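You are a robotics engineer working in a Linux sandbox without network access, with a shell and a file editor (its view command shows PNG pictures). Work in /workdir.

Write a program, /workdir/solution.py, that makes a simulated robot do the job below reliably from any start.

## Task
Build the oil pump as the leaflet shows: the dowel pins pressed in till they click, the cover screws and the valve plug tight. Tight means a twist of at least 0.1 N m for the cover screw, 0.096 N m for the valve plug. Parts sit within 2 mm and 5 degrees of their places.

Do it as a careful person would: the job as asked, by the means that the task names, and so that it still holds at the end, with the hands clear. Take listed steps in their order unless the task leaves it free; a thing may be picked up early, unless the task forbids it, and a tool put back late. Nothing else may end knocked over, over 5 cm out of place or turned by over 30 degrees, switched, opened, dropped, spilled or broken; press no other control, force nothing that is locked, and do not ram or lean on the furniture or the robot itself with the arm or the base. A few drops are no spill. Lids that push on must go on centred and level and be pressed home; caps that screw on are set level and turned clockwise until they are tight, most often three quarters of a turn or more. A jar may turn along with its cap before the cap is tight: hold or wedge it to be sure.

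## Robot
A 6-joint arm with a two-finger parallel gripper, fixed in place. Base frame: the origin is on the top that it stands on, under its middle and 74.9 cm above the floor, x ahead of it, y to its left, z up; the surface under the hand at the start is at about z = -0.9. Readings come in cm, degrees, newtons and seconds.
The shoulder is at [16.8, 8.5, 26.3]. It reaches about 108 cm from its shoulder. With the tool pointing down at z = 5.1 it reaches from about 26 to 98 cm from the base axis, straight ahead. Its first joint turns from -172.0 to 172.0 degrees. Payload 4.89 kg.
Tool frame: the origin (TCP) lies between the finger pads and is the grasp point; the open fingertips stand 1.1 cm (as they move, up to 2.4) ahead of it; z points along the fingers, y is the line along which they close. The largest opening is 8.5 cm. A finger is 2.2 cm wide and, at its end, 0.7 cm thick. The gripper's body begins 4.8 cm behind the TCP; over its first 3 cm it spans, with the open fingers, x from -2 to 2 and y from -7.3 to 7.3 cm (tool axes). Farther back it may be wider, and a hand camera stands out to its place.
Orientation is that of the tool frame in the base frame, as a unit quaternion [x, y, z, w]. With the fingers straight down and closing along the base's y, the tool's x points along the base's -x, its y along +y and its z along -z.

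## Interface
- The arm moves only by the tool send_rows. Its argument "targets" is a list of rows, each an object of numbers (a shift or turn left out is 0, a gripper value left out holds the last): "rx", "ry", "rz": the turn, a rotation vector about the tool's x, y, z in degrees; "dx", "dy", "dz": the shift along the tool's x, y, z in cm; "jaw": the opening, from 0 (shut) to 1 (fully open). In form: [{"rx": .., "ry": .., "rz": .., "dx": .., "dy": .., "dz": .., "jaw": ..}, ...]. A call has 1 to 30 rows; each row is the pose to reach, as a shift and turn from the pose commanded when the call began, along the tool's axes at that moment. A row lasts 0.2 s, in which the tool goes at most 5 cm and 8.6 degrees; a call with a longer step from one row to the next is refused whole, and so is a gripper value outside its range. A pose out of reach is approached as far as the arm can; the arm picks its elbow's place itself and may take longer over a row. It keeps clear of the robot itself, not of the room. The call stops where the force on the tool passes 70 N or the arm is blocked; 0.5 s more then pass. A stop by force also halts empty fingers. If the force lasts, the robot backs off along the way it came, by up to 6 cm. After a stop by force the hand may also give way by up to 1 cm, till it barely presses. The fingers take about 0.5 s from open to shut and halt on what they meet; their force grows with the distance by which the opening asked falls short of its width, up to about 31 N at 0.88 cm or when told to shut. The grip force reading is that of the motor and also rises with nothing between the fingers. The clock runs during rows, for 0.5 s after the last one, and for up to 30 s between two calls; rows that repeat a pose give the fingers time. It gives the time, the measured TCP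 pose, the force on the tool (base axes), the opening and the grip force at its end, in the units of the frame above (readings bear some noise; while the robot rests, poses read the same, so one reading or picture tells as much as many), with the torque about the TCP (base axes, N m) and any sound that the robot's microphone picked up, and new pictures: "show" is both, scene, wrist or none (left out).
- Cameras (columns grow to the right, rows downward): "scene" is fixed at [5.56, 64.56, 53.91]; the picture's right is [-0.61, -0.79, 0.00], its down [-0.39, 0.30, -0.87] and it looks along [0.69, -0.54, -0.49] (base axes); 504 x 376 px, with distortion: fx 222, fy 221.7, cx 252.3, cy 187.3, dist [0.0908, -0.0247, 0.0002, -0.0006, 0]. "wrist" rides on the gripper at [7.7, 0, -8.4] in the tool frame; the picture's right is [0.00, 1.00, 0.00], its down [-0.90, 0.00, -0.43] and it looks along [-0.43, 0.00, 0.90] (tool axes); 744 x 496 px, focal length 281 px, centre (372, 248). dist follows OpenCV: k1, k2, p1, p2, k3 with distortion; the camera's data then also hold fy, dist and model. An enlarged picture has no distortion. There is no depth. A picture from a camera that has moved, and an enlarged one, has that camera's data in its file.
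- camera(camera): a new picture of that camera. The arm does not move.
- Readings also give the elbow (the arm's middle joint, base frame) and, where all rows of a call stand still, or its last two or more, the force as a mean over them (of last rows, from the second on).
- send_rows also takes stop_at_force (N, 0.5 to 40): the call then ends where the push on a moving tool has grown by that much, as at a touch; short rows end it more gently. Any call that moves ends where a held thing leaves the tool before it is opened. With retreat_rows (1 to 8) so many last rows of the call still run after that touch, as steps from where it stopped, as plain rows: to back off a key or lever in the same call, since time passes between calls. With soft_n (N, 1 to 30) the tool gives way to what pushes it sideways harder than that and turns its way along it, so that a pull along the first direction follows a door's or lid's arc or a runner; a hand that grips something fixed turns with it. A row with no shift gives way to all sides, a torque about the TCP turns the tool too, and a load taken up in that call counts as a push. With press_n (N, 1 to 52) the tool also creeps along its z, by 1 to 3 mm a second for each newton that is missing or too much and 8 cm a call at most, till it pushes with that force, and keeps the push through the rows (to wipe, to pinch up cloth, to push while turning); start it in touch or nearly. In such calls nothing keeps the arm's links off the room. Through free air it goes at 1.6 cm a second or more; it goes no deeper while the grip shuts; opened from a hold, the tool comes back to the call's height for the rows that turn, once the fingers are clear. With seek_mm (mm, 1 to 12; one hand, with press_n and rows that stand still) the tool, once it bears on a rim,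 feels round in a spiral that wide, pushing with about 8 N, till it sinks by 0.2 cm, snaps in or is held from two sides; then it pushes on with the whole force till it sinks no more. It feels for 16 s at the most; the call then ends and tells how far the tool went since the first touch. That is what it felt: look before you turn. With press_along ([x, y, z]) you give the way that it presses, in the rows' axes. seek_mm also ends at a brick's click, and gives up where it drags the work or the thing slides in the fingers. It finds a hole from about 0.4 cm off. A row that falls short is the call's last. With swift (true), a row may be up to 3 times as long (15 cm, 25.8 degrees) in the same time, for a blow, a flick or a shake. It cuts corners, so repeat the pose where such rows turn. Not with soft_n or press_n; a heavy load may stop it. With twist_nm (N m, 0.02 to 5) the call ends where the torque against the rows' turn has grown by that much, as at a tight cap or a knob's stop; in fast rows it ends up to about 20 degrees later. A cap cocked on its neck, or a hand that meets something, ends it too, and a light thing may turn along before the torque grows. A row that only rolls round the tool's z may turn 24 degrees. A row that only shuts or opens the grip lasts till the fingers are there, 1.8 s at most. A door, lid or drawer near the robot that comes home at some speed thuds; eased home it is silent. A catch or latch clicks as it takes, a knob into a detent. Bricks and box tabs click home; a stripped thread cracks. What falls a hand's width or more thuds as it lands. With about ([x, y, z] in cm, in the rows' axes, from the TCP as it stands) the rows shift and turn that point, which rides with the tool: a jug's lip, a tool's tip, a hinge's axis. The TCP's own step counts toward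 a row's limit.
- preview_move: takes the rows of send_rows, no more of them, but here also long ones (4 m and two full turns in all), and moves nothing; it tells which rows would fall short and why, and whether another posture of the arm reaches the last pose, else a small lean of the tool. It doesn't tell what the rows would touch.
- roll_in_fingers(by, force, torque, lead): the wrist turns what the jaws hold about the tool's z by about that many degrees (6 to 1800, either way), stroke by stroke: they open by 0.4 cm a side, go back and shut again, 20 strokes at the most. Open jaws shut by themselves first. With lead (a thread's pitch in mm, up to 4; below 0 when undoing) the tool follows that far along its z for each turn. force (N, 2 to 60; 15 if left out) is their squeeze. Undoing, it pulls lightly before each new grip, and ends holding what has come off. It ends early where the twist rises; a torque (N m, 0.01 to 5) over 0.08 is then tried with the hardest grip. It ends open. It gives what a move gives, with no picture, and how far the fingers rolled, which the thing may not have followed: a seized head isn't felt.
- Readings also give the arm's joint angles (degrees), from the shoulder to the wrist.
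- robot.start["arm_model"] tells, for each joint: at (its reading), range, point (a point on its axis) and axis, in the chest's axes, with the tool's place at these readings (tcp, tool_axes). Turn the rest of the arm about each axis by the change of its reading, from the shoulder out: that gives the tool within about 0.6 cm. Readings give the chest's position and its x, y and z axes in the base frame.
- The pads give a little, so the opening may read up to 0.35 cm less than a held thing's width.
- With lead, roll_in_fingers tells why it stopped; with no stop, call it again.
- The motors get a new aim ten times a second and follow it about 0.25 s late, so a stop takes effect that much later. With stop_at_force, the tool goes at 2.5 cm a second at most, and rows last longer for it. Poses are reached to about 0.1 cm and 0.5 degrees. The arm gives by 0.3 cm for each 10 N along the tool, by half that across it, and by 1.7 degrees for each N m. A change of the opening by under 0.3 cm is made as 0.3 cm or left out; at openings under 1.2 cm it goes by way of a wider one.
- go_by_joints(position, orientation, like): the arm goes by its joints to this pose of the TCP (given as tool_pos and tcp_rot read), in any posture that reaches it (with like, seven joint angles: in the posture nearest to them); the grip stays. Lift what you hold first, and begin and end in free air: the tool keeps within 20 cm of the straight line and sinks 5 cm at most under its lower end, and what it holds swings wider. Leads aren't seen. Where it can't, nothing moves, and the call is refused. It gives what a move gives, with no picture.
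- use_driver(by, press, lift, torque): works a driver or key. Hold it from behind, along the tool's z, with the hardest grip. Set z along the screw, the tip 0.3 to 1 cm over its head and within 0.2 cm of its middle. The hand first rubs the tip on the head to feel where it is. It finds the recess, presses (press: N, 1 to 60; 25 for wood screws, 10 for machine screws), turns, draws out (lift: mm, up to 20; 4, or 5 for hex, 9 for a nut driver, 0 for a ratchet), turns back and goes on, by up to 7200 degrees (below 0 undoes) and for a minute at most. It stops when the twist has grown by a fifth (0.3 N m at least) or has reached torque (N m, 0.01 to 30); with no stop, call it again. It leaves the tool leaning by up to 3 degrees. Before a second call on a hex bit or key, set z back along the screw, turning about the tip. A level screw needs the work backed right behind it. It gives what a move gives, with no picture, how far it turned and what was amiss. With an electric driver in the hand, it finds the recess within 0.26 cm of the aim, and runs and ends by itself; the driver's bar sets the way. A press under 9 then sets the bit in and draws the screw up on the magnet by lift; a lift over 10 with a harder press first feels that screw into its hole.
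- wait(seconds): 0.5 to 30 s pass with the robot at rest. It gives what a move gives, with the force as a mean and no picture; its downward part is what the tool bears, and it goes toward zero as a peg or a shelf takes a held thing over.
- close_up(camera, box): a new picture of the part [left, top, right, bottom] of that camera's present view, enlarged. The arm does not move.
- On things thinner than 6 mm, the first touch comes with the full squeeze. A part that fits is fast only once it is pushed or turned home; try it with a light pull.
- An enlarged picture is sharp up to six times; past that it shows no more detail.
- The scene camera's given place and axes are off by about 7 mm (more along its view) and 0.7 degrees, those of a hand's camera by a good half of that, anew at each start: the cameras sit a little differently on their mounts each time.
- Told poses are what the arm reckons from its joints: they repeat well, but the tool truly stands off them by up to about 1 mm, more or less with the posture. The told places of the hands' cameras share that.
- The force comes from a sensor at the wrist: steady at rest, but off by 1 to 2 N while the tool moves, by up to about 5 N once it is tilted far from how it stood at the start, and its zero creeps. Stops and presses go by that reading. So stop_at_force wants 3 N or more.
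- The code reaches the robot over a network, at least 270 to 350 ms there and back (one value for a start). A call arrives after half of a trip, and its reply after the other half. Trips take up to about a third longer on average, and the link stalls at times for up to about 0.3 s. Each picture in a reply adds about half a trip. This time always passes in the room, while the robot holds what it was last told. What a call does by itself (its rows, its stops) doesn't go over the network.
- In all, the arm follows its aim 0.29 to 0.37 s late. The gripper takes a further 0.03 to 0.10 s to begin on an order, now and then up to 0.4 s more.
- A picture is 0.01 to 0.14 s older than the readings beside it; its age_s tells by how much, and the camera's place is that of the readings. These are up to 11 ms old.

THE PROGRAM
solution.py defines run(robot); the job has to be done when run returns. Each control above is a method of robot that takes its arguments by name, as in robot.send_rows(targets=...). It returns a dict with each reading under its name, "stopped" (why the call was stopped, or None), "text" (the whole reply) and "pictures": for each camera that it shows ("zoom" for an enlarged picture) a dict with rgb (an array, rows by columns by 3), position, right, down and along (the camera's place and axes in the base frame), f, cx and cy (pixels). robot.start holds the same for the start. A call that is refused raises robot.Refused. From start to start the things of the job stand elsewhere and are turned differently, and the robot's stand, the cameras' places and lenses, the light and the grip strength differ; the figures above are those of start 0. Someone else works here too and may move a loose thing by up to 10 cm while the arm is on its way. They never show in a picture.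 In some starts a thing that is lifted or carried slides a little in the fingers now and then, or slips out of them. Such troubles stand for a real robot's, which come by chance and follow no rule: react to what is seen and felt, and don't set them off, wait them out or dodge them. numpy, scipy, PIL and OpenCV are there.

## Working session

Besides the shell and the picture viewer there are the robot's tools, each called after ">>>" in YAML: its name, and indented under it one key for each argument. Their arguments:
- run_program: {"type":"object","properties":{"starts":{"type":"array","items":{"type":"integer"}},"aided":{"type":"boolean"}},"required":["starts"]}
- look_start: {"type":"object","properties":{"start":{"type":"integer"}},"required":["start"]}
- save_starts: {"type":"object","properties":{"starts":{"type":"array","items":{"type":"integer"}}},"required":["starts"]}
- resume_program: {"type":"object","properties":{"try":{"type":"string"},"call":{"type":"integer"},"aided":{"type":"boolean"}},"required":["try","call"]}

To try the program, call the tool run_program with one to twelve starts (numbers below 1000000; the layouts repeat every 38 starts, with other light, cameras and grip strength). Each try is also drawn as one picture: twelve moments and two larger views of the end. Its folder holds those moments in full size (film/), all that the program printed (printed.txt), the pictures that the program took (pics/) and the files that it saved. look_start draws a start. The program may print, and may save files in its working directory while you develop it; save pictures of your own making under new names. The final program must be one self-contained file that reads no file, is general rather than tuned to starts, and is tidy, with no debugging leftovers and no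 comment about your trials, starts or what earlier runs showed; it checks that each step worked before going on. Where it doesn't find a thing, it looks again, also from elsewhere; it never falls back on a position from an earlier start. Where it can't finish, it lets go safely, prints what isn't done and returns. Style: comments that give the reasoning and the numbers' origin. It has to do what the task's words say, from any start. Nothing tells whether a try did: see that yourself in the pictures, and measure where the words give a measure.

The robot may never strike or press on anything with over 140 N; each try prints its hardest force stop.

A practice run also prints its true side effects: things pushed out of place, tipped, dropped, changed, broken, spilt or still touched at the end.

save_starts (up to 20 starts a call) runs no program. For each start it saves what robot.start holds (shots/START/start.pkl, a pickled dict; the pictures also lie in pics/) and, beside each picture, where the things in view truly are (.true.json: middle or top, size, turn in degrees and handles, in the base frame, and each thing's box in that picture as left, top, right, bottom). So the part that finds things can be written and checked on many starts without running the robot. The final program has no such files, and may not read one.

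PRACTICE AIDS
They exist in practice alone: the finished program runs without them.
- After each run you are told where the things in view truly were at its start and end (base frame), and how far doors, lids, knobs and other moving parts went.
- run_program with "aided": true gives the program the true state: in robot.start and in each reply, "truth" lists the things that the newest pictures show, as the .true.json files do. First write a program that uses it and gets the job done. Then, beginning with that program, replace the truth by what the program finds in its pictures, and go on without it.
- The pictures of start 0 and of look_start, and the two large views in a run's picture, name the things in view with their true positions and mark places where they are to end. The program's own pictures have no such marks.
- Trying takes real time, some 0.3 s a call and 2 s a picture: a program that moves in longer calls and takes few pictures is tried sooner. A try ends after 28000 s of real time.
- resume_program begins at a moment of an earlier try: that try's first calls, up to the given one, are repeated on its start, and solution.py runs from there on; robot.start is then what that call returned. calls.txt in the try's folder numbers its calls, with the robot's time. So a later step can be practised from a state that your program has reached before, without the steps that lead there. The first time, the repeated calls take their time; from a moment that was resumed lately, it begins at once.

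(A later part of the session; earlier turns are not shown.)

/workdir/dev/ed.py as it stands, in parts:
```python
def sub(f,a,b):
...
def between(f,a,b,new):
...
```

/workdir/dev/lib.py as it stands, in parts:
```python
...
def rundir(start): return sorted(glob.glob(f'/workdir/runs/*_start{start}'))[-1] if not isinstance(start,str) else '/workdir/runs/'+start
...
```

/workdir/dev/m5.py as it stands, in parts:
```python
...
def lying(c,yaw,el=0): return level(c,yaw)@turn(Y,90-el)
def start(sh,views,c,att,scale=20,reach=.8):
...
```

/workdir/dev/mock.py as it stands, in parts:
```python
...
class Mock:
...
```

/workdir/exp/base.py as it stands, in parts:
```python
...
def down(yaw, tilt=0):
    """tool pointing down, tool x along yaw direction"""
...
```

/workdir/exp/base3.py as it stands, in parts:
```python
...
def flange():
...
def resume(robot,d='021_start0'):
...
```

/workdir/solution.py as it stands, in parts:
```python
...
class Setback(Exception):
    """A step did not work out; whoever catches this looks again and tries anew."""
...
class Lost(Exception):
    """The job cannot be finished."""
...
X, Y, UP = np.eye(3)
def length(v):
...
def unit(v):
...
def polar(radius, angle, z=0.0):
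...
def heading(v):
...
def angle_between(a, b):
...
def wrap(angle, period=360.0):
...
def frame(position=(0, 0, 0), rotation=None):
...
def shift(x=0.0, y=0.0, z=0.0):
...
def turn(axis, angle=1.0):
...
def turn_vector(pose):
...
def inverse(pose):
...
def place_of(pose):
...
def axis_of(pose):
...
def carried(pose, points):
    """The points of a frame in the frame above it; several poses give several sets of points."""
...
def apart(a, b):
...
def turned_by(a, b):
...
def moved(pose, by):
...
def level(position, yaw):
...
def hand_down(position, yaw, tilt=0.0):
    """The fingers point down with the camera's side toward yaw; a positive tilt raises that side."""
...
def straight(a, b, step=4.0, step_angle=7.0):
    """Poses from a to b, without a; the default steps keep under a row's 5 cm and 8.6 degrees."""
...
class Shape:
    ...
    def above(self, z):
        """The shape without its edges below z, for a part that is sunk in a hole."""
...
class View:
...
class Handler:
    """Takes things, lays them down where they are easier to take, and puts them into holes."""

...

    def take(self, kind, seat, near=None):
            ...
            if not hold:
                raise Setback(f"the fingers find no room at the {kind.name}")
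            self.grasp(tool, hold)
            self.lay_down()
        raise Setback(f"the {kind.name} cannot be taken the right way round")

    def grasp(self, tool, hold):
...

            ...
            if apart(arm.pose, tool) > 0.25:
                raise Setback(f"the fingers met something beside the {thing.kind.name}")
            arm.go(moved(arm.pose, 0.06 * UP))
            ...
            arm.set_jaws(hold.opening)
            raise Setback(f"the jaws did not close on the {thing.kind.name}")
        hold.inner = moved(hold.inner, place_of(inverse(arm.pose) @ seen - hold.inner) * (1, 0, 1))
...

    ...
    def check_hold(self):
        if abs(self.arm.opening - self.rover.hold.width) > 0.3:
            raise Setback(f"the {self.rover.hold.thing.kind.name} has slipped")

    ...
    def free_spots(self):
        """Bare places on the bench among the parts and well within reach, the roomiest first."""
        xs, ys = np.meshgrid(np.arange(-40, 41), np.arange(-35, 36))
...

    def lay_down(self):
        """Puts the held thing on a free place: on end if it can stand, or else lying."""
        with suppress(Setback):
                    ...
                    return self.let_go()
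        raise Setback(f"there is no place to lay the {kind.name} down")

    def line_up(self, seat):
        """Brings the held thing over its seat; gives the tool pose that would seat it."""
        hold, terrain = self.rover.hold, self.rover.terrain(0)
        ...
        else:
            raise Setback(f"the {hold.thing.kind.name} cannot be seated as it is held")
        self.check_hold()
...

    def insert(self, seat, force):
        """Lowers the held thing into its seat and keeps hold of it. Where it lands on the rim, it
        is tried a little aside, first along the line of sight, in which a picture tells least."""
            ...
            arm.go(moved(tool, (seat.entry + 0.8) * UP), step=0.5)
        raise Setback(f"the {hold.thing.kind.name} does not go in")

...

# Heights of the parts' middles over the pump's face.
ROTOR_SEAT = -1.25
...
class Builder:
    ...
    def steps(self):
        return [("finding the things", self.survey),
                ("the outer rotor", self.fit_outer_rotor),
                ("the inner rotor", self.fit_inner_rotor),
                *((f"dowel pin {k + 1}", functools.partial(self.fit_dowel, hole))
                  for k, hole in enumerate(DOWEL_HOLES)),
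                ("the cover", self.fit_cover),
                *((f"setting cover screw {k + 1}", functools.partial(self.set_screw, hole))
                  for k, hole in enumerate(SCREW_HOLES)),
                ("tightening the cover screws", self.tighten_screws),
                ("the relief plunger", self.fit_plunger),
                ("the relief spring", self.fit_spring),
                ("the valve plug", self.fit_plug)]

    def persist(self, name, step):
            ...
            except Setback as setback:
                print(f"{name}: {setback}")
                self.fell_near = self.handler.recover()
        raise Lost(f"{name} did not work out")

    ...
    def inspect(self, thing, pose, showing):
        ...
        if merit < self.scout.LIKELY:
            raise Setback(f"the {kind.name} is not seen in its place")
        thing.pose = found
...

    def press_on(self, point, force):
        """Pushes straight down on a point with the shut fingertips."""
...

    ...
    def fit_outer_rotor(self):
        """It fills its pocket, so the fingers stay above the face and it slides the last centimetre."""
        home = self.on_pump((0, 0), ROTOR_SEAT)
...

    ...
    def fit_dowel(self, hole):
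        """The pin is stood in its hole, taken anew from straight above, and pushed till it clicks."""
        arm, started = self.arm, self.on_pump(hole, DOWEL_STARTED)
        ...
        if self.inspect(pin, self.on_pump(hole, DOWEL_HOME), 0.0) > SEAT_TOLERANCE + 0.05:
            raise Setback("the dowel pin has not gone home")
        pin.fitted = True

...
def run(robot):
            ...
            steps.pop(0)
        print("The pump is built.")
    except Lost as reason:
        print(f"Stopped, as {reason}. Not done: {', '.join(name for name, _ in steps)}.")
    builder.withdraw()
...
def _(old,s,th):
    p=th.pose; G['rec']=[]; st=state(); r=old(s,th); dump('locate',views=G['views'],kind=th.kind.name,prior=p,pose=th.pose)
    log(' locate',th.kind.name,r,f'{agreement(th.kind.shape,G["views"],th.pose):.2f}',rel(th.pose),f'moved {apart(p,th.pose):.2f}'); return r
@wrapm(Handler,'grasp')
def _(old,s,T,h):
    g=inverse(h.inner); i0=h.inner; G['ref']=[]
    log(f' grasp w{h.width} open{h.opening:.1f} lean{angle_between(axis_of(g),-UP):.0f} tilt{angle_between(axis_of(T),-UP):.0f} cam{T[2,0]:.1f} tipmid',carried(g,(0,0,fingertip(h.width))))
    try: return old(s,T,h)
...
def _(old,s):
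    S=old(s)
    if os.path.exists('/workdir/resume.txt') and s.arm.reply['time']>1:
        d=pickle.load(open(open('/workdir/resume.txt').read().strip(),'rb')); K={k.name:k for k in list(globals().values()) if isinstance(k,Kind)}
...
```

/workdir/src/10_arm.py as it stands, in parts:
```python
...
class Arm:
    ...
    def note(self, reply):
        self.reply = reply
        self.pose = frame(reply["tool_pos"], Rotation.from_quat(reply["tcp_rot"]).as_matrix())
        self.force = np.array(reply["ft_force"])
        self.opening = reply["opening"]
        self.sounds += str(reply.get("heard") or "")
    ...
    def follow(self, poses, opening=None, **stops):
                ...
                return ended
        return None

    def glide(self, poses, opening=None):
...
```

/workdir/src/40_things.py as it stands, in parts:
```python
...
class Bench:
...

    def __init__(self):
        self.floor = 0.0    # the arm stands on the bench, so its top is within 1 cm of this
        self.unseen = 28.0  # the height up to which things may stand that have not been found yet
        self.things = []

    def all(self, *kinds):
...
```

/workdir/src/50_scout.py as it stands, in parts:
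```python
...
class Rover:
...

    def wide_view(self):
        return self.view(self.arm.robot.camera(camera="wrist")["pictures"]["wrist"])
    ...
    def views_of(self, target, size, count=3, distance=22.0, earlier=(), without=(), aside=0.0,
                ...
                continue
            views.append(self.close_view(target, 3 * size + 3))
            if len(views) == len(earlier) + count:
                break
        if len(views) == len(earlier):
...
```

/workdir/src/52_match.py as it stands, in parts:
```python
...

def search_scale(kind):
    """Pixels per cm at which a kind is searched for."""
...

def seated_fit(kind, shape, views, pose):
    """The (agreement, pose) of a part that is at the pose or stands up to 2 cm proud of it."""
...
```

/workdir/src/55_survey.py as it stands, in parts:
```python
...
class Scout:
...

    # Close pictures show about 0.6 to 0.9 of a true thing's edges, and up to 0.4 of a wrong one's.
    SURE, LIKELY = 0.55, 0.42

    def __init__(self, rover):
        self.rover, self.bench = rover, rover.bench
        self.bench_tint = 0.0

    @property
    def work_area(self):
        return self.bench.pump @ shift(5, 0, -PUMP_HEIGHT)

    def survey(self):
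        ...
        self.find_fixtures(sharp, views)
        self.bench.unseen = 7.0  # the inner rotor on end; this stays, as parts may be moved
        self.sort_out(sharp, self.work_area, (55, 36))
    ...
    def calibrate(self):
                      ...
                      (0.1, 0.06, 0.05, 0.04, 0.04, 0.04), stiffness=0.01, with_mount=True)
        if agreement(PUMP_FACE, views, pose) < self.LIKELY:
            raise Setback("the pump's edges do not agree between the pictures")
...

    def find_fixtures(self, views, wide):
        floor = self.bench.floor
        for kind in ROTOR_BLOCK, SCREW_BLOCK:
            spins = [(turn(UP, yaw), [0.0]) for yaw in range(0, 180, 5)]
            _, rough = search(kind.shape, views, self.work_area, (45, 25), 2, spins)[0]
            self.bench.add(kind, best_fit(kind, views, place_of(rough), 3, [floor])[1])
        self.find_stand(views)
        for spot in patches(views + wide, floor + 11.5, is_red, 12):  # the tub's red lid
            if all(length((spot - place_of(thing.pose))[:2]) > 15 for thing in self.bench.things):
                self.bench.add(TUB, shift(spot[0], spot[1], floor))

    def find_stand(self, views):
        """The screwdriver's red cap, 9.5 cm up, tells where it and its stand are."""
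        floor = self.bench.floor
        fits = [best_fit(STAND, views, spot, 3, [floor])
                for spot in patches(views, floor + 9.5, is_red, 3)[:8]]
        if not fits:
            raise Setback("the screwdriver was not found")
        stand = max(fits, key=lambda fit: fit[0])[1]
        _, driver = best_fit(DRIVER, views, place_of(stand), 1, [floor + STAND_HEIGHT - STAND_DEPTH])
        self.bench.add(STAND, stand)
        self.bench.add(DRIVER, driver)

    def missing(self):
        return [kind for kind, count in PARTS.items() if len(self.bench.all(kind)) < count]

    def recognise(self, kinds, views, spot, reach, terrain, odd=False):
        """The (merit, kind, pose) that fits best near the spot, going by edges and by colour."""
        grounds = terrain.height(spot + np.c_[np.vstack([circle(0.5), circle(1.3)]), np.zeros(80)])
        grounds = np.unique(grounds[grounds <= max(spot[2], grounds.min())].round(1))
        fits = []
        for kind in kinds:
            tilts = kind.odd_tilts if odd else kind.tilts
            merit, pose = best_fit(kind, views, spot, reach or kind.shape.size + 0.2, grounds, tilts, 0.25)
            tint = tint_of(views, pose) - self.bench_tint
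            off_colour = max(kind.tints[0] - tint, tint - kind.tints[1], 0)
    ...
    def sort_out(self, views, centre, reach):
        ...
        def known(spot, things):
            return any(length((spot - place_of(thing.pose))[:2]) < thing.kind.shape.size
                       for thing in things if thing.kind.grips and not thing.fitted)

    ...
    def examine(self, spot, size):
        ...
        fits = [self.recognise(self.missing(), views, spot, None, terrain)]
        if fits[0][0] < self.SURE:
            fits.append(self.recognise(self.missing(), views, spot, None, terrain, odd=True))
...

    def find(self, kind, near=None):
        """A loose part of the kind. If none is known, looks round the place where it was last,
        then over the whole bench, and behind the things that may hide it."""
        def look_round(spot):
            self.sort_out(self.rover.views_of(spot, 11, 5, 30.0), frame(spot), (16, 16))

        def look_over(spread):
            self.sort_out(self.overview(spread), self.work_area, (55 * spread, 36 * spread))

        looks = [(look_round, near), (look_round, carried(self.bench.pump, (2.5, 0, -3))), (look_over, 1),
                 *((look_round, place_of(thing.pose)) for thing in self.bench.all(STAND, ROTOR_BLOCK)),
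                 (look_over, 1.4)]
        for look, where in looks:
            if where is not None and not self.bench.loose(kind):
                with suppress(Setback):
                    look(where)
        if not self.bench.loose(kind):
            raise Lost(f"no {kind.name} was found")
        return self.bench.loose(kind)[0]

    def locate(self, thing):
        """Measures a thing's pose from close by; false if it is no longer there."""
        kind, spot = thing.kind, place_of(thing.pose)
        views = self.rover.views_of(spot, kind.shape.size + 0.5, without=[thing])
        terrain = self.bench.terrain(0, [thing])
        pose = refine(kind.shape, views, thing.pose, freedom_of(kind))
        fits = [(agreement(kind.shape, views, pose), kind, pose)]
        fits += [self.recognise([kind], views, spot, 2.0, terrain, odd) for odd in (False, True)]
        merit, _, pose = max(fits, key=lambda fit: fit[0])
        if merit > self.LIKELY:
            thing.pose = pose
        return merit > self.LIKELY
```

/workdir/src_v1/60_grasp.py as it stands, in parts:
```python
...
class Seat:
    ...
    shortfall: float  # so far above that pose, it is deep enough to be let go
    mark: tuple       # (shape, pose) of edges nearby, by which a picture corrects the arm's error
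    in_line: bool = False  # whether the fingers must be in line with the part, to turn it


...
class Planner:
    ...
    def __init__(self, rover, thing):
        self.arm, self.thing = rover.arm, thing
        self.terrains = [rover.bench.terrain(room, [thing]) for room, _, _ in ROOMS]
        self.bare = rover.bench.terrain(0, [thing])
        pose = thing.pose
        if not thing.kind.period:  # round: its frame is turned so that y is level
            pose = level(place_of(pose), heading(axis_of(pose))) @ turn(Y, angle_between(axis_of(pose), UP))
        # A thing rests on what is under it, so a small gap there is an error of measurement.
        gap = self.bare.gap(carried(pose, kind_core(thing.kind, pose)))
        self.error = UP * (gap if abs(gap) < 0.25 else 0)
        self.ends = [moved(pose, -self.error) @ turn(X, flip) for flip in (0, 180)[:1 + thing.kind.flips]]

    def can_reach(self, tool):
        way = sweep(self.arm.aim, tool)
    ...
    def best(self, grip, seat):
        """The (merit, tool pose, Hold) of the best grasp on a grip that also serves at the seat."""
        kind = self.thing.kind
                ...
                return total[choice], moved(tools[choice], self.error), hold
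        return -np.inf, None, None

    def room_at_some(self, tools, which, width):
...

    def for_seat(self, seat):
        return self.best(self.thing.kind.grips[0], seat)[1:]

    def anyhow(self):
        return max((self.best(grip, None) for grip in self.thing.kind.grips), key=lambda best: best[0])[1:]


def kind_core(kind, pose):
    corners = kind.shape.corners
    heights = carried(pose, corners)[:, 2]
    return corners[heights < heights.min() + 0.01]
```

```bash
cd /workdir && python3 - <<'E'
exec(open('dev/ed.py').read())
f='src/55_survey.py'
between(f,'''    def find_fixtures(self''','''    def recognise(''','''    def find_fixtures(self, views, wide):
        floor = self.bench.floor
        for kind in ROTOR_BLOCK, SCREW_BLOCK:
            self.bench.add(kind, block_near(kind, views, self.work_area, (45, 25))[1])
        fits = [best_fit(STAND, views, spot, 3, [floor])  # under the screwdriver's red cap
                for spot in patches(views, floor + 9.5, is_red, 3)[:8]]
        if not fits:
            raise Setback("the screwdriver was not found")
        self.bench.add(STAND, max(fits, key=lambda fit: fit[0])[1])
        _, driver = self.driver_in_stand(views)
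        self.bench.add(DRIVER, driver)
        for spot in patches(views + wide, floor + 11.5, is_red, 12):  # the tub's red lid
            if all(length((spot - place_of(thing.pose))[:2]) > 15 for thing in self.bench.things):
                self.bench.add(TUB, shift(spot[0], spot[1], floor))

    def driver_in_stand(self, views):
        hole = carried(self.bench.pose_of(STAND), (0, 0, STAND_HEIGHT - STAND_DEPTH))
        return best_fit(DRIVER, views, hole, 1, [hole[2]], (0,))

    def follow_stand(self):
        """Finds the stand anew, as it is loose too, and the screwdriver if that is missing and in it."""
        stand, = self.bench.all(STAND)
        views = self.rover.views_of(place_of(stand.pose), 12, 3, 32.0, without=[stand])
        merit, pose = block_near(STAND, views, stand.pose, 12)
        if merit > agreement(STAND.shape, views, stand.pose):
            stand.pose = pose
        if DRIVER in self.missing():
            merit, pose = self.driver_in_stand(views)
            if merit > LIKELY:
                self.bench.add(DRIVER, pose)

    def missing(self):
        return [kind for kind, count in WANTED.items() if len(self.bench.all(kind)) < count]

''')
sub(f,'''    # Close pictures show about 0.6 to 0.9 of a true thing's edges, and up to 0.4 of a wrong one's.
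    SURE, LIKELY = 0.55, 0.42

''','')
s=open(f).read().replace('self.LIKELY','LIKELY').replace('self.SURE','SURE'); open(f,'w').write(s)
sub(f,'''            return any(length((spot - place_of(thing.pose))[:2]) < thing.kind.shape.size
                       for thing in things if thing.kind.grips and not thing.fitted)''','''            return any(thing.covers(spot, 0.4) for thing in things if thing.kind.grips and not thing.fitted)''')
between(f,'''    def find(self, kind, near=None)''','''    def locate(''','''    def find(self, kind, near=None):
        """A loose thing of the kind. If none is known, looks round the place where it was last,
        then over the whole bench, and behind the things that may hide it."""
        def look_round(spot):
            self.sort_out(self.rover.views_of(spot, 11, 5, 30.0), frame(spot), (16, 16))

        def look_over(spread):
            self.sort_out(self.overview(spread), self.work_area, (55 * spread, 36 * spread))

        looks = [(self.follow_stand,)] * (kind is DRIVER) + [(look_round, near)] * (near is not None)
        looks += [(look_round, carried(self.bench.pump, (2.5, 0, -3))), (look_over, 1)]
        looks += [(look_round, place_of(thing.pose)) for thing in self.bench.all(STAND, ROTOR_BLOCK)]
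        for look, *where in looks + [(look_over, 1.4)]:
            if not self.bench.loose(kind):
                with suppress(Setback):
                    look(*where)
        if not self.bench.loose(kind):
            raise Lost(f"no {kind.name} was found")
        return self.bench.loose(kind)[-1]

''')
between(f,'''    def locate(''',None,'''    def locate(self, thing):
        """Measures a thing's pose from close by; false if it is no longer there."""
        kind, spot = thing.kind, place_of(thing.pose)
        views = self.rover.views_of(spot, kind.shape.size + 0.5, without=[thing])
        terrain = self.bench.terrain(0, [thing])
        pose = refine(thing.shape, views, thing.pose, freedom_of(kind))
        fits = [(agreement(thing.shape, views, pose), kind, pose)]
        fits += [self.recognise([kind], views, spot, 2.0, terrain, odd) for odd in (False, True)]
        merit, _, pose = max(fits, key=lambda fit: fit[0])
        if merit > LIKELY:
            thing.pose = pose
        return merit > LIKELY


''')
f='src/52_match.py'
sub(f,'''def search_scale(kind):''','''# Close pictures show about 0.6 to 0.9 of a true thing's edges, and up to 0.4 of a wrong one's.
SURE, LIKELY = 0.55, 0.42


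def search_scale(kind):''')
sub(f,'''def seated_fit(''','''def block_near(kind, views, centre, reach):
    """The (agreement, pose) of a wooden block within reach of a level frame on the bench."""
    spins = [(turn(UP, yaw), [0.0]) for yaw in range(0, min(kind.period, 180), 5)]
    _, rough = search(kind.shape, views, centre, reach, 2, spins)[0]
    return best_fit(kind, views, place_of(rough), 3, [place_of(centre)[2]])


def seated_fit(''')
sub('src/40_things.py','''    @property
    def pump(self):
        return self.all(PUMP)[0].pose
''','''    def pose_of(self, kind):
        return self.all(kind)[0].pose

    @property
    def pump(self):
        return self.pose_of(PUMP)
''')
f='src/50_scout.py'
sub(f,'''            views.append(self.close_view(target, 3 * size + 3))
''','''            views.append(self.close_view(target, 3 * size + 3))
            self.mask_load(views[-1])
''')
sub(f,'''    def wide_view(self):''','''    def mask_load(self, view):
        for solid in self.hold.thing.kind.shape.solids if self.hold else []:
            view.paint(view.usable, carried(self.arm.pose @ self.hold.inner, 1.04 * solid), 0)

    def wide_view(self):''')

f='src/60_grasp.py'
sub(f,'''    mark: tuple       # (shape, pose) of edges nearby, by which a picture corrects the arm's error
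''','''    mark: tuple       # (shape, pose) of edges nearby, by which a picture corrects the arm's error
    force: float = 4.0     # with which it is pushed in at the most
''')
between(f,'''        self.arm, self.thing = rover.arm, thing''','''    def can_reach''','''        self.arm, self.thing = rover.arm, thing
        self.terrains = [rover.bench.terrain(room, [thing]) for room, _, _ in ROOMS]
        self.bare = rover.bench.terrain(0, [thing])
        pose, corners = thing.pose, thing.corners()
        if not thing.kind.period or angle_between(axis_of(pose), UP) > 20 and thing.kind.grips[-1].flats:
            pose = level(place_of(pose), heading(axis_of(pose))) @ turn(Y, angle_between(axis_of(pose), UP))
        # A thing rests on what is under it, so a small gap there is an error of measurement.
        gap = self.bare.gap(corners[corners[:, 2] < corners[:, 2].min() + 0.01])
        self.error = UP * (gap if abs(gap) < 0.25 else 0)
        self.ends = [moved(pose, -self.error) @ turn(X, flip) for flip in (0, 180)[:1 + thing.kind.flips]]

'''.replace(''' or angle_between(axis_of(pose), UP) > 20 and thing.kind.grips[-1].flats:''',':  # round: its frame is turned so that y is level'))
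between(f,'''    def for_seat(self, seat):''',None,'''    def for_seat(self, seat):
        """The (tool pose, Hold) of a grasp that serves at the seat, if there is one."""
        grasps = (self.best(grip, seat) for grip in self.thing.kind.grips
                  if not grip.by_ends and (grip.flats or not seat.in_line))
        return next((grasp[1:] for grasp in grasps if grasp), None)

    def anyhow(self):
        grasps = filter(None, (self.best(grip, None) for grip in self.thing.kind.grips))
        return max(grasps, key=lambda grasp: grasp[0], default=())[1:]

    def stroke(self):
        """For a thing in a corner: the tool pose that sets the shut fingertips on it, and the shift
        that draws it out. A thing that rolls comes along by half of that, so the tips have to reach
        over it by as much."""
        corners = self.thing.corners() - self.error
        middle = corners.mean(0)
        cells = np.moveaxis(np.mgrid[-100:101, -100:101, :1], 0, -1)[:, :, 0]
        free = self.bare.height(middle + 0.1 * cells) < middle[2]
        distances = 0.1 * ndimage.distance_transform_edt(free).clip(0, 25)

        def room_after(by):
            room = distances[tuple(np.rint((corners + by - middle)[:, :2] * 10 + 100).astype(int).T)]
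            return room.mean() + room.min()

        strokes = []
        for yaw, side, lean, over in itertools.product(range(0, 360, 10), (1, -1), (0, 8, 16, 24),
                                                       (0.25, 0.4, 0.7, 1.1)):
            way = polar(1, yaw)
            tool = hand_down(middle, heading(side * way), -side * lean)
            top = carried(inverse(tool), corners)[:, 2].min()
            tool = tool @ shift(side * (PAD_WIDTH / 2 - over), 0, top - fingertip(0))
            gain = room_after(over * way) - room_after(0)
            path = np.array([moved(tool, share * over * way) for share in (0, 1, 2)])
            if gain > 0 and self.terrains[0].clearance(path, 0).min() > 0.15:
                strokes.append((gain * (1 - lean / 50) * (1 + comfort(tool)), tool, 2 * (over - 0.1) * way))
        strokes.sort(key=lambda stroke: -stroke[0])
        return next((stroke[1:] for stroke in strokes[:20] if self.can_reach(stroke[1])), None)


''')
sub(f,'''        return -np.inf, None, None
''','''        return None
''')
sub(f,'''of the best grasp on a grip that also serves at the seat."""''','''of the best grasp on a grip, which also serves at the seat if
        one is given."""''')
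E
cat > src/70_handle.py <<'E'
# ------------------------------------------------------------------------------------------------
# Taking, carrying and inserting
# ------------------------------------------------------------------------------------------------

# Where a part lands on its hole's rim, it is tried so far (ahead, aside, turned) from there; first
# along the line of sight, in which a picture tells least.
SECOND_TRIES = ((0.13, 0, 1.5), (-0.13, 0, -1.5), (0, 0.13, -3), (0, -0.13, 3), (0.27, 0, 0), (-0.27, 0, 0))


class Handler:
    """Takes things, lays them down where they are easier to take, and puts them into holes."""

    def __init__(self, scout):
        self.scout, self.rover, self.bench, self.arm = scout, scout.rover, scout.bench, scout.rover.arm

    def take(self, kind, seat):
        """Ends holding a thing of the kind in a way that serves at the seat."""
        near = None
        for _ in range(10):
            thing = self.scout.find(kind, near)
            near = place_of(thing.pose)
            if not self.scout.locate(thing):
                self.bench.forget(thing)
                continue
            planner = Planner(self.rover, thing)
            if grasp := planner.for_seat(seat):
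                return self.grasp(*grasp)
            if grasp := kind is DRIVER and planner.for_seat(self.driver_seat()) or planner.anyhow():
                self.grasp(*grasp)
                self.put_down()
            elif stroke := planner.stroke():
                self.draw_out(thing, *stroke)
            else:
                raise Setback(f"the fingers find no room at the {kind.name}")
        raise Setback(f"the {kind.name} cannot be taken the right way round")

    def offset_of(self, shape, pose, view=None):
        """How far from its known place a shape shows, which is the arm's error in this posture;
        None if it does not show."""
        view = view or self.rover.close_view(place_of(pose), 3 * shape.size + 2)
        seen = refine(shape, [view], pose, SHIFT_FREEDOM, stiffness=ONE_VIEW)
        return place_of(seen - pose) if agreement(shape, [view], seen) > 0.3 else None

    def come_over(self, thing, tool, opening):
        """Stops short over a thing for a last look at it; gives the tool pose corrected by that."""
        sunk = thing.corners()[:, 2].max() - carried(tool, fingertips(opening))[:, 2].min()
        self.rover.approach(moved(tool, (sunk + 0.7) * UP), opening)
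        offset = self.offset_of(thing.shape, thing.pose)
        if offset is None:
            raise Setback(f"the {thing.kind.name} is no longer seen in its place")
        return moved(tool, offset)

    def reach_round(self, thing, tool, opening):
        """Lowers the open fingers round a thing; gives the tool pose as corrected on the way."""
        tool = self.come_over(thing, tool, opening)
        if self.arm.feel(tool, 5, step=0.3):
            if apart(self.arm.pose, tool) > 0.3:
                raise Setback(f"the fingers met something beside the {thing.kind.name}")
            self.arm.go(moved(tool, 0.1 * UP))
        return tool

    def grasp(self, tool, hold):
        arm, thing = self.arm, hold.thing
        thing.tried += (tool,)
        tool = self.reach_round(thing, tool, hold.opening)
        arm.set_jaws(0)
        if abs(arm.opening - hold.width) > 0.3:
            arm.set_jaws(hold.opening)
            raise Setback(f"the jaws did not close on the {thing.kind.name}")
        hold.inner = moved(hold.inner, place_of(inverse(arm.pose) @ tool) * (1, 0, 1))
        self.rover.hold, thing.sunk_to = hold, None
        arm.lift(1.5)
        self.check_hold()
        return thing

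    def draw_out(self, thing, tool, way):
        arm = self.arm
        tool = self.come_over(thing, tool, 0)
        arm.go(moved(tool, 0.05 * UP), step=0.2)
        arm.follow([arm.aim] * 4 + straight(arm.aim, moved(arm.aim, way), 0.1),
                   press_n=3, press_along=(-UP @ tool[:3, :3]).tolist())
        thing.pose = moved(thing.pose, way / 2)
        arm.lift(3)

    def check_hold(self):
        if abs(self.arm.opening - self.rover.hold.width) > 0.3:
            raise Setback(f"the {self.rover.hold.thing.kind.name} has slipped")

    def look_in_hand(self):
        """Measures anew how the thing sits in the fingers; gives the picture of what lies beyond."""
        hold, kind = self.rover.hold, self.rover.hold.thing.kind
        view = self.rover.close_view(place_of(self.arm.pose @ hold.inner), 3 * kind.shape.size + 6)
        merit, pose = in_fingers(kind, view, self.arm.pose, hold.inner)
        if merit < LIKELY:
            raise Setback(f"the {kind.name} sits oddly in the fingers")
        hold.inner = inverse(self.arm.pose) @ pose
        self.rover.mask_load(view)
        return view

    def let_go(self):
        """Opens the jaws and lifts them clear."""
        hold, arm = self.rover.hold, self.arm
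        if hold:
            hold.thing.pose, hold.thing.tried, self.rover.hold = arm.pose @ hold.inner, (), None
        arm.set_jaws(max(1.3, arm.opening + RELEASE_SLACK))
        arm.lift(3)

    def free_spots(self):
        """Bare places on the bench among the parts and well within reach, the roomiest first."""
        xs, ys = np.meshgrid(np.arange(-40, 41), np.arange(-35, 36))
        points = carried(self.scout.work_area, np.dstack([xs, ys, 0 * xs]))
        room = ndimage.distance_transform_edt(self.rover.terrain(1.0).height(points) < self.bench.floor + 0.1)
        merit = np.minimum(room, 11) - 0.2 * np.abs(length((points - SHOULDER)[..., :2]) - 56)
        return [points[spot] for spot in peaks(merit * (np.abs(xs) < 30) * (np.abs(ys) < 22), 9, 0)]

    def lay_down(self):
        """Puts the held thing on a free place: on end if it can stand, or else lying."""
        with suppress(Setback):
            self.look_in_hand()
        hold, kind = self.rover.hold, self.rover.hold.thing.kind
        attitudes = []
        for tilt in range(-62, 63):
            pose = hand_down((0, 0, 0), 0, tilt) @ hold.inner
            slant = angle_between(axis_of(pose), UP)
            cost = min(min(abs(slant - rest), abs(180 - slant - rest) if kind.flips else 180) + 8 * (rest > 0)
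                       for rest in kind.tilts)
            attitudes.append((cost + 0.05 * abs(tilt), tilt, -carried(pose, kind.shape.corners)[:, 2].min()))
        terrain = self.rover.terrain(1.0)
        for (_, tilt, height), spot in itertools.product(sorted(attitudes), self.free_spots()[:3]):
            tools = np.array([hand_down(spot + height * UP, yaw, tilt) for yaw in range(0, 360, 15)])
            for tool in self.by_ease(tools[terrain.clearance(tools, hold.width + RELEASE_SLACK) > -0.15]):
                with suppress(NoWay):
                    self.rover.approach(moved(tool, 1.5 * UP))
                    self.arm.feel(moved(tool, -0.5 * UP), 3, step=0.1)
                    return self.let_go()
        raise Setback(f"there is no place to lay the {kind.name} down")

    def by_ease(self, tools):
        """The tool poses, first those far from the joints' limits and near the present posture."""
        ways = np.nan_to_num(np.abs(joints_for(tools) - joints_for(self.arm.aim))).max(-1, initial=0)
        return tools[np.argsort(ways / 1000 - comfort(tools))]

    def driver_seat(self):
        stand = self.bench.pose_of(STAND)
        place = carried(stand, (0, 0, STAND_HEIGHT - STAND_DEPTH + DRIVER_TIP))
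        return Seat(level(place, heading(self.bench.pose_of(DRIVER)[:3, 0])), STAND_DEPTH, 0.3,
                    (STAND.shape, stand), 6)

    def put_down(self):
        if self.rover.hold.thing.kind is not DRIVER:
            return self.lay_down()
        self.scout.follow_stand()
        self.insert(self.driver_seat())
        return self.let_go()

    def line_up(self, seat):
        """Brings the held thing over its seat; gives the tool pose that would seat it."""
        hold, terrain = self.rover.hold, self.rover.terrain(0)
        poses = np.array([seat.pose @ turn(UP, yaw) for yaw in np.arange(0, 360, hold.thing.kind.period or 12)])
        for _ in range(4):
            tools = poses @ inverse(hold.inner)
            merits = ease_of_seating(tools, seat, terrain, hold.width) + 0.3 * alike(tools, self.arm.pose)
            for k in np.argsort(-merits)[:np.isfinite(merits).sum()]:
                with suppress(NoWay):
                    self.rover.approach(moved(tools[k], (seat.entry + 0.9) * UP))
                    break
            else:
                break
            self.check_hold()
            offset = self.offset_of(*seat.mark, self.look_in_hand())
            tool = moved(poses[k], 0 if offset is None else offset) @ inverse(hold.inner)
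            if apart(tool, tools[k]) < 0.4 and turned_by(tool, tools[k]) < 5:
                return tool
        raise Setback(f"the {hold.thing.kind.name} cannot be seated as it is held")

    def insert(self, seat):
        """Lowers the held thing into its seat and keeps hold of it."""
        arm, hold = self.arm, self.rover.hold
        for ahead, aside, yaw in (0, 0, 0), *SECOND_TRIES:
            tool = self.line_up(seat)
            way = unit(np.cross(tool[:3, 1], UP))
            tool = moved(tool, ahead * way + aside * np.cross(UP, way))
            tool = tool @ hold.inner @ turn(UP, yaw) @ inverse(hold.inner)
            room = self.rover.terrain(0).clearance(tool, hold.width)[0]
            arm.go(moved(tool, (seat.entry + 0.3) * UP), step=0.5)
            touched = arm.feel(moved(tool, np.clip(-room, -0.15, seat.shortfall) * UP), seat.force, step=0.15)
            self.check_hold()
            if not touched or (place_of(arm.pose) - place_of(tool))[2] < seat.shortfall + 0.2:
                return
            arm.go(moved(tool, (seat.entry + 0.9) * UP), step=0.5)
        raise Setback(f"the {hold.thing.kind.name} does not go in")

    def press_on(self, thing, force):
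        """Pushes straight down on a thing's highest point with the shut fingertips."""
        point = max(thing.corners(), key=lambda corner: corner[2])
        tools = np.array([hand_down(point + (fingertip(0) + 0.6) * UP, yaw) for yaw in range(0, 360, 15)])
        self.rover.approach(self.by_ease(tools)[0])
        self.arm.feel(moved(self.arm.aim, -3.5 * UP), force, step=0.12)
        self.arm.lift(3)

    def recover(self):
        """Frees the hand after a setback. A thing that has fallen is first looked for right below."""
        arm = self.arm
        for put_down in self.put_down, self.put_down, self.lay_down, self.lay_down:
            hold = self.rover.hold
            with suppress(Setback):
                if hold and arm.squeezes:
                    arm.lift(3)
                    return put_down()
                if hold:
                    hold.thing.pose = arm.pose @ hold.inner
                    fall = max(self.rover.terrain(0).gap(hold.thing.corners()), 0)
                    hold.thing.pose, self.rover.hold = moved(hold.thing.pose, -fall * UP), None
                return self.let_go() if arm.squeezes else arm.lift(3)
        raise Lost("the hand cannot be freed")


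E
cat > src/80_build.py <<'E'
# ------------------------------------------------------------------------------------------------
# The steps of the leaflet
# ------------------------------------------------------------------------------------------------

# Heights of the parts' middles over the pump's face, from their sizes and their holes' depths.
ROTOR_HOME, PLUNGER_HOME, SPRING_HOME = -1.25, -3.13, -1.08
DOWEL_STARTED, DOWEL_HOME = 0.55, 0.15
SCREW_STARTED, SCREW_HOME = 0.62, 0.02
PLUG_STARTED, PLUG_HOME = 1.52, 1.1
SCREW_PITCH, PLUG_PITCH = 0.1, 0.15  # M6 and M16 x 1.5
TOLERANCE = 0.15  # of a part's height; the task allows 0.2
TIGHT = 0.28      # N m: the task's 0.1 with ample margin for the wrist sensor's error of about 0.05


class Builder:
    """Every step can be begun anew after a setback: it first looks at what is already done."""

    def __init__(self, robot):
        self.arm, self.bench = Arm(robot), Bench()
        self.rover = Rover(self.arm, self.bench)
        self.scout = Scout(self.rover)
        self.handler = Handler(self.scout)
        self.tight = set()  # the screws whose twist has grown

    def steps(self):
        return [("finding the things", self.survey),
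                ("the outer rotor", self.fit_outer_rotor),
                ("the inner rotor", self.fit_inner_rotor),
                *((f"dowel pin {k + 1}", functools.partial(self.fit_dowel, hole))
                  for k, hole in enumerate(DOWEL_HOLES)),
                ("the cover", self.fit_cover),
                *((f"setting cover screw {k + 1}", functools.partial(self.set_screw, hole))
                  for k, hole in enumerate(SCREW_HOLES)),
                ("tightening the cover screws", self.tighten_screws),
                ("the relief plunger", functools.partial(self.fit_in_bore, PLUNGER, PLUNGER_HOME)),
                ("the relief spring", functools.partial(self.fit_in_bore, SPRING, SPRING_HOME)),
                ("the valve plug", self.fit_plug)]

    def persist(self, name, step):
        self.arm.sounds = ""
        for _ in range(10):
            try:
                return step()
            except (Setback, self.arm.robot.Refused) as setback:
                print(f"{name}: {setback}")
                self.handler.recover()
        raise Lost(f"{name} did not work out")

    def rise_to(self, z):
        self.arm.go(raised(self.arm.aim, max(1, z - place_of(self.arm.pose)[2])))

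    def survey(self):
        self.bench.clear()
        self.rise_to(38)
        self.scout.survey()

    def on_pump(self, place, z, yaw=0.0):
        return self.bench.pump @ level((place[0], place[1], z), yaw)

    def on_cover(self, hole, z):
        return level(carried(self.bench.pose_of(COVER), hole - SHAFT + z * UP), 0)

    def stands_proud(self, part, pose, sunk_to, least=LIKELY):
        """How far a part stands above the pose, going by its edges above the height sunk_to in its
        own frame; infinity if it is not seen there. Deep in a bore, it shows only from straight above."""
        shape = part.kind.shape.above(sunk_to)
        top = carried(pose, (0, 0, shape.corners[:, 2].max()))
        depth = -self.bench.terrain(0, [part]).gap(top[None])
        views = self.rover.views_of(top, shape.size, without=[part], slant=min(40, round(heading((depth, 0.25)))))
        merit, found = seated_fit(part.kind, shape, views, pose)
        if merit < least:
            return np.inf
        part.pose, part.sunk_to = found, sunk_to
        return place_of(found - pose)[2]

    def put(self, kind, seat, rest, sunk_to, tolerance=TOLERANCE):
        """Lets a part go at its seat and sees that it comes to the pose rest; one that has hung up
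        gets a light push."""
        for part in self.bench.loose(kind):
            if length(place_of(part.pose - rest)[:2]) < 1.5:
                if self.stands_proud(part, rest, sunk_to, SURE) < tolerance:
                    return part
        part = self.handler.take(kind, seat)
        self.handler.insert(seat)
        self.handler.let_go()
        proud = self.stands_proud(part, rest, sunk_to)
        if tolerance < proud < np.inf:
            self.handler.press_on(part, 6)
            proud = self.stands_proud(part, rest, sunk_to)
        if proud > tolerance:
            raise Setback(f"the {kind.name} is not seen in its place")
        return part

    def fit_outer_rotor(self):
        """It fills its pocket, so the fingers stay above the face and it slides the last centimetre."""
        home = self.on_pump((0, 0), ROTOR_HOME)
        seat = Seat(home @ shift(z=1.1), 1.35, 0.7, (PUMP_FACE, self.bench.pump), 6)
        self.put(OUTER_ROTOR, seat, home, 1.0).fitted = True

    def fit_inner_rotor(self):
        """Its four lobes mesh with the outer rotor's five, so it is turned 5/4 as far as that is."""
        yaw = heading((inverse(self.bench.pump) @ self.bench.pose_of(OUTER_ROTOR))[:3, 0])
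        home = self.on_pump(SHAFT, ROTOR_HOME, 1.25 * wrap(yaw, OUTER_ROTOR.period))
        seat = Seat(home, 4.05, 1.0, (PUMP_FACE, self.bench.pump), 6)
        self.put(INNER_ROTOR, seat, home, 1.0).fitted = True

    def has_clicked(self):
        return "snap" in self.arm.sounds or "click" in self.arm.sounds

    def fit_dowel(self, hole):
        """The pin is stood in its hole, taken anew from straight above, and pushed till it clicks."""
        started = self.on_pump(hole, DOWEL_STARTED)
        pin = self.put(DOWEL, Seat(started, 0.56, 0.15, (PUMP_FACE, self.bench.pump)), started, 0.0, 0.35)
        if not self.has_clicked():
            self.push_by_sides(pin)
        for force in 15, 28, 40:
            if not self.has_clicked():
                self.handler.press_on(pin, force)
        if self.stands_proud(pin, self.on_pump(hole, DOWEL_HOME), 0.0) > TOLERANCE:
            self.arm.sounds = ""
            raise Setback("the dowel pin has not gone home")
        pin.fitted = True

    def push_by_sides(self, pin):
        """The jaws keep the pin upright, but slip on it at about 20 N. Their tips begin 0.85 cm over
        the pump's face and stop short of it."""
        arm = self.arm
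        place = np.r_[place_of(pin.pose)[:2], place_of(self.bench.pump)[2] + 0.85 + fingertip(0.77)]
        tools = np.array([hand_down(place, yaw) for yaw in range(0, 360, 15)])
        room = self.bench.terrain(0.5, [pin]).clearance(tools, 2.0)
        tool = self.handler.reach_round(pin, self.handler.by_ease(tools[room >= room.max() - 0.1])[0], 2.0)
        arm.set_jaws(0)
        for depth in np.arange(0.15, 1.5, 0.15):
            arm.follow([moved(tool, -depth * UP)] * 2)
            if self.has_clicked() or place_of(tool - arm.pose)[2] > 0.7:
                break
        arm.follow([arm.pose])
        self.handler.let_go()

    def fit_cover(self):
        home = self.on_pump(SHAFT, 0)
        self.put(COVER, Seat(home, 1.55, 0.15, (PUMP_FACE, self.bench.pump), 8), home, 0.1).fitted = True

    def set_screw(self, hole):
        started = self.on_cover(hole, SCREW_STARTED)
        seat = Seat(started, 1.11, 0.4, (COVER.shape, self.bench.pose_of(COVER)))
        self.put(SCREW, seat, started, 0.3, 0.25).fitted = True

    def tighten_screws(self):
        """The heads are measured once the screwdriver, which hides them, is back in its stand."""
        screws = [min(self.bench.all(SCREW), key=lambda screw: apart(screw.pose, self.on_pump(hole, 0)))
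                  for hole in SCREW_HOLES]
        for screw, hole in zip(screws, SCREW_HOLES):
            self.drive_home(screw, hole)
        self.return_driver()
        for screw, hole in zip(screws, SCREW_HOLES):
            if self.stands_proud(screw, self.on_pump(hole, SCREW_HOME), 0.6) > TOLERANCE:
                self.tight.remove(screw)
                raise Setback("a cover screw is not down on the cover")

    def drive_home(self, screw, hole):
        """A call of use_driver makes about two of a screw's six turns, and leaves the hand leaning."""
        calls = 0
        while screw not in self.tight:
            calls += 1
            if calls > 8:
                raise Setback("a cover screw does not get tight")
            height = max(place_of(inverse(self.bench.pump) @ screw.pose)[2], SCREW_HOME)
            seat = Seat(self.on_cover(hole, height + SCREW.shape.corners[:, 2].max() + 0.6 + DRIVER_TIP),
                        0.0, 0.0, (COVER.shape, self.bench.pose_of(COVER)), in_line=True)
            if not self.rover.hold:
                self.handler.take(DRIVER, seat)
            tool, inner = self.handler.line_up(seat), self.rover.hold.inner
            tip = carried(inner, -DRIVER_TIP * UP)
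            if length(tip[:2]) > 0.35 or tip[2] < 7.8 or angle_between(axis_of(inner), -UP) > 3.5:
                raise Setback("the screwdriver has shifted in the fingers")
            self.arm.go(tool, step=0.5)
            turned, stop = self.arm.drive(3000, TIGHT)
            screw.pose = moved(screw.pose, -SCREW_PITCH * turned / 360 * UP)
            if "twist" in stop:
                self.tight.add(screw)
            self.arm.lift(1.5)

    def return_driver(self):
        if not self.rover.hold and self.bench.all(DRIVER) and self.driver_is_back():
            return
        if not self.rover.hold:
            self.scout.find(DRIVER)
            self.handler.take(DRIVER, self.handler.driver_seat())
        self.handler.put_down()
        if not self.driver_is_back():
            raise Setback("the screwdriver is not in its stand")

    def driver_is_back(self):
        driver, = self.bench.all(DRIVER)
        return self.scout.locate(driver) and apart(driver.pose, self.handler.driver_seat().pose) < 0.7

    def fit_in_bore(self, kind, z):
        """The fingers reach no deeper than the bore's mouth, from where the part slides down. Its
        height there is known less well, but the plug pushes home what may be left."""
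        at_mouth = self.on_pump(VALVE_MOUTH, VALVE_MOUTH[2] - kind.shape.corners[:, 2].min())
        seat = Seat(at_mouth @ shift(z=-1.2), 1.2, 0.5, (TOWER_TOP, self.bench.pump))
        self.put(kind, seat, self.on_pump(VALVE_MOUTH, z), 0.9, 0.6).fitted = True

    def fit_plug(self):
        started = self.on_pump(VALVE_MOUTH, PLUG_STARTED)
        seat = Seat(started, 0.3, 0.1, (TOWER_TOP, self.bench.pump), in_line=True)
        plug = self.put(PLUG, seat, started, -0.2, 0.2)
        self.screw_in(plug)
        if self.stands_proud(plug, self.on_pump(VALVE_MOUTH, PLUG_HOME), -0.2) > TOLERANCE:
            raise Setback("the valve plug is not down on its seat")
        plug.fitted = True

    def screw_in(self, plug):
        """Turns the plug by its flats, a third of a turn at a time, with the fingertips 0.2 cm over
        its flange. The hand follows the thread down and keeps the last joint between -120 and 90."""
        def turn_back():
            arm.roll(-60 * round((joints_for(arm.aim)[5] + 90) / 60), opening)

        arm, opening = self.arm, 3.1
        place = place_of(plug.pose) + (0.15 + fingertip(1.9)) * UP
        tools = np.array([hand_down(place, heading(plug.pose[:3, 0]) + yaw) for yaw in range(0, 360, 60)])
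        tool = tools[np.nan_to_num(np.abs(joints_for(tools)[:, 5] + 90), nan=360).argmin()]
        tool = self.handler.reach_round(plug, tool, opening)
        lowest = place_of(tool - plug.pose + self.on_pump(VALVE_MOUTH, PLUG_HOME))[2]
        for _ in range(20):
            idle = arm.twist
            sink = min(PLUG_PITCH / 3, place_of(arm.aim)[2] - lowest)
            met = arm.roll(120, 0, sink, step=5, twist_nm=0.08) or abs(arm.twist - idle) > 0.1
            for _ in range(12 if met else 0):
                if abs(arm.twist - idle) > TIGHT:
                    arm.follow([arm.pose])
                    return self.handler.let_go()
                arm.roll(2.5)
            if not arm.squeezes:
                raise Setback("the jaws have slipped off the valve plug")
            turn_back()
        raise Setback("the valve plug does not get tight")

    def withdraw(self):
        """Whatever is still held by now cannot be laid down, and is let go where it touches."""
        if self.arm.squeezes:
            with suppress(Setback):
                self.arm.feel(moved(self.arm.aim, (self.bench.floor - place_of(self.arm.aim)[2]) * UP), 4, 0.5)
            with suppress(Setback):
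                self.handler.let_go()
        with suppress(Setback):
            self.rise_to(25)


def run(robot):
    builder = Builder(robot)
    steps = builder.steps()
    try:
        while steps:
            builder.persist(*steps[0])
            steps.pop(0)
        print("The pump is built.")
    except Lost as reason:
        print(f"Stopped, as {reason}. Not done: {', '.join(name for name, _ in steps)}.")
    builder.withdraw()
E
python3 - <<'E'
exec(open('dev/ed.py').read())
sub('src/10_arm.py','''        self.force = np.array(reply["ft_force"])
        self.opening = reply["opening"]''','''        self.opening, self.twist = reply["opening"], reply["wrist_torque"][2]''')
sub('src/40_things.py','''    def __init__(self):
        self.floor = 0.0 ''','''    def __init__(self):
        self.clear()

    def clear(self):
        self.floor = 0.0 ''')
E
cat > exp/dbg2.py <<'E'

def rd(): r=G['arm'].reply; return f"F{r['ft_force']} Tz{r['wrist_torque'][2]} o{r['opening']} {r.get('heard') or ''}"
@wrapm(Builder,'persist')
def _(old,s,name,step):
    def st():
        log('STEP',name)
        if s.bench.things: dump('step',step=name)
        try: return step()
        except (Setback,s.arm.robot.Refused) as e: log('SETBACK',str(e)[:110]); raise
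    return old(s,name,st)
@wrapm(Scout,'locate')
def _(old,s,th):
    p=th.pose; G['rec']=[]; st=state(); r=old(s,th); dump('locate',views=G['views'],kind=th.kind.name,prior=p,pose=th.pose)
    log(' locate',th.kind.name,r,f'{agreement(th.shape,G["views"],th.pose):.2f}',rel(th.pose),f'moved {apart(p,th.pose):.2f}'); return r
@wrapm(Handler,'grasp')
def _(old,s,T,h):
    g=inverse(h.inner)
    log(f' grasp w{h.width} open{h.opening:.1f} lean{angle_between(axis_of(g),-UP):.0f} tilt{angle_between(axis_of(T),-UP):.0f} cam{T[2,0]:.1f} tipmid',carried(g,(0,0,fingertip(h.width))))
    return old(s,T,h)
@wrapm(Handler,'draw_out')
def _(old,s,th,T,way):
    log(' stroke',rel(T),way@G['bench'].pump[:3,:3]); old(s,th,T,way)
@wrapm(Handler,'offset_of')
def _(old,s,sh,p,view=None):
    v=view or s.rover.close_view(place_of(p),3*sh.size+2); r=old(s,sh,p,v)
    if not view: dump('hover',views=[v],prior=p)
    log('   mark' if view else '   hover',r,f'{agreement(sh,[v],refine(sh,[v],p,SHIFT_FREEDOM,stiffness=40)):.2f}'); return r
_inf=in_fingers
def in_fingers(kind,v,tool,i0):
    dump('hand',views=[v],kind=kind.name,tool=tool,inner=i0); m,p=_inf(kind,v,tool,i0); q=inverse(tool)@p
    log('   in hand',place_of(q-i0),turn_vector(q@inverse(i0)).round(0),f'{m:.2f}',G['arm'].opening); return m,p
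@wrapm(Handler,'line_up')
def _(old,s,seat): G['goal']=old(s,seat); return G['goal']
@wrapm(Handler,'press_on')
def _(old,s,th,f): log(' press_on',th.kind.name,f); old(s,th,f)
@wrapm(Handler,'insert')
def _(old,s,seat):
    G['ins']=1
    try: return old(s,seat)
    finally: G['ins']=0
@wrapm(Arm,'feel')
def _(old,s,pose,force,step=.15):
    r=old(s,pose,force,step)
    if r or (G.get('ins') and step<1): log('   feel',r,place_of(s.pose)-place_of(G['goal'] if G.get('ins') and step<1 else pose),rd())
    return r
@wrapm(Arm,'note')
def _(old,s,r):
    old(s,r)
    if 'arm' in G and (r.get('heard') or 'turned' in r or length(np.array(r['ft_force']))>15): log('   !',r.get('turned'),r['stopped'],rel(s.pose),rd())
@wrapm(Arm,'roll')
def _(old,s,a,*b,**k):
    r=old(s,a,*b,**k)
    if a>0: log('   roll',a,(r or '')[:40],rel(s.pose)[:20],rd())
    return r
@wrapm(Handler,'lay_down')
def _(old,s): th=s.rover.hold.thing; old(s); log(' laid',rel(th.pose))
_sf=seated_fit
def seated_fit(kind,shape,views,pose):
    m,p=_sf(kind,shape,views,pose); dump('seat',views=views,kind=kind.name,prior=pose,pose=p,lowest=shape._lowest); log(' seated',kind.name,f'{m:.2f}',rel(p)); return m,p
@wrapm(Builder,'steps')
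def _(old,s):
    S=old(s)
    if os.path.exists('/workdir/resume.txt') and s.arm.reply['time']>1:
        a=open('/workdir/resume.txt').read().split('\n'); d=pickle.load(open(a[0].strip(),'rb')); K={k.name:k for k in list(globals().values()) if isinstance(k,Kind)}
        for n,p,f in d['things']: s.bench.add(K[n],p).fitted=f
        s.bench.floor=d['floor']; s.bench.unseen=d['unseen']; s.rover.mount=d['mount']; s.scout.bench_tint=d['tint']; G['n']=d['n']
        S=S[[n for n,_ in S].index(d['step']):]
        if a[1:] and a[1].strip(): env=globals()|dict(S=S,s=s); exec('\n'.join(a[1:]),env); S=env['S']
    return S
@wrapm(Rover,'__init__')
def _(old,s,arm,bench):
    if 'wrist' not in arm.robot.start.get('pictures',{}): arm.robot.start=dict(arm.robot.start,pictures=arm.robot.r.camera(camera='wrist')['pictures'])
    old(s,arm,bench)
_run=run
def run(robot):
    if 'tool_pos' not in robot.start: robot.start.update(robot.wait(seconds=.5))
    try: _run(robot)
    except Exception:
        import traceback; log('CRASH',traceback.format_exc()[-900:])
    import resource; log('END cpu',round(time.process_time()),'MB',resource.getrusage(0).ru_maxrss//1000)
E
bash mk.sh dbg dbg2; python3 -m pyflakes solution.py 2>&1 | head; cat > dev/p2.py <<'E'
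__name__='x'
exec(open('/workdir/dev/mock.py').read())
for k,kind,xy in (13,PLUNGER,(4.88,2.26)),(75,DOWEL,(6.93,1.89)):
    d=load(k,'sorted'); b=d['bench']; arm=Arm(Mock(k%38)); r=Rover(arm,b); P=b.pump
    th=min(b.all(kind),key=lambda t:length(place_of(inverse(P)@t.pose)[:2]-xy)); t=time.time()
    s=Planner(r,th).stroke(); print(rundir(k),d['n'],time.time()-t)
    if s: T=inverse(P)@s[0]; print(carried(T,(0,0,fingertip(0))),axis_of(T),s[1]@P[:3,:3])
E
python3 dev/p2.py
```

```text
python3.13: No module named pyflakes
/workdir/runs/032_start13 210 0.4936964511871338
[ 5.11  3.06 -3.33] [-0.11 -0.39 -0.91] [0.34 1.15 0.  ]
/workdir/runs/032_start75 243 0.4427034854888916
[ 7.08  2.69 -4.52] [-0.05 -0.27 -0.96] [0.11 0.59 0.  ]
```

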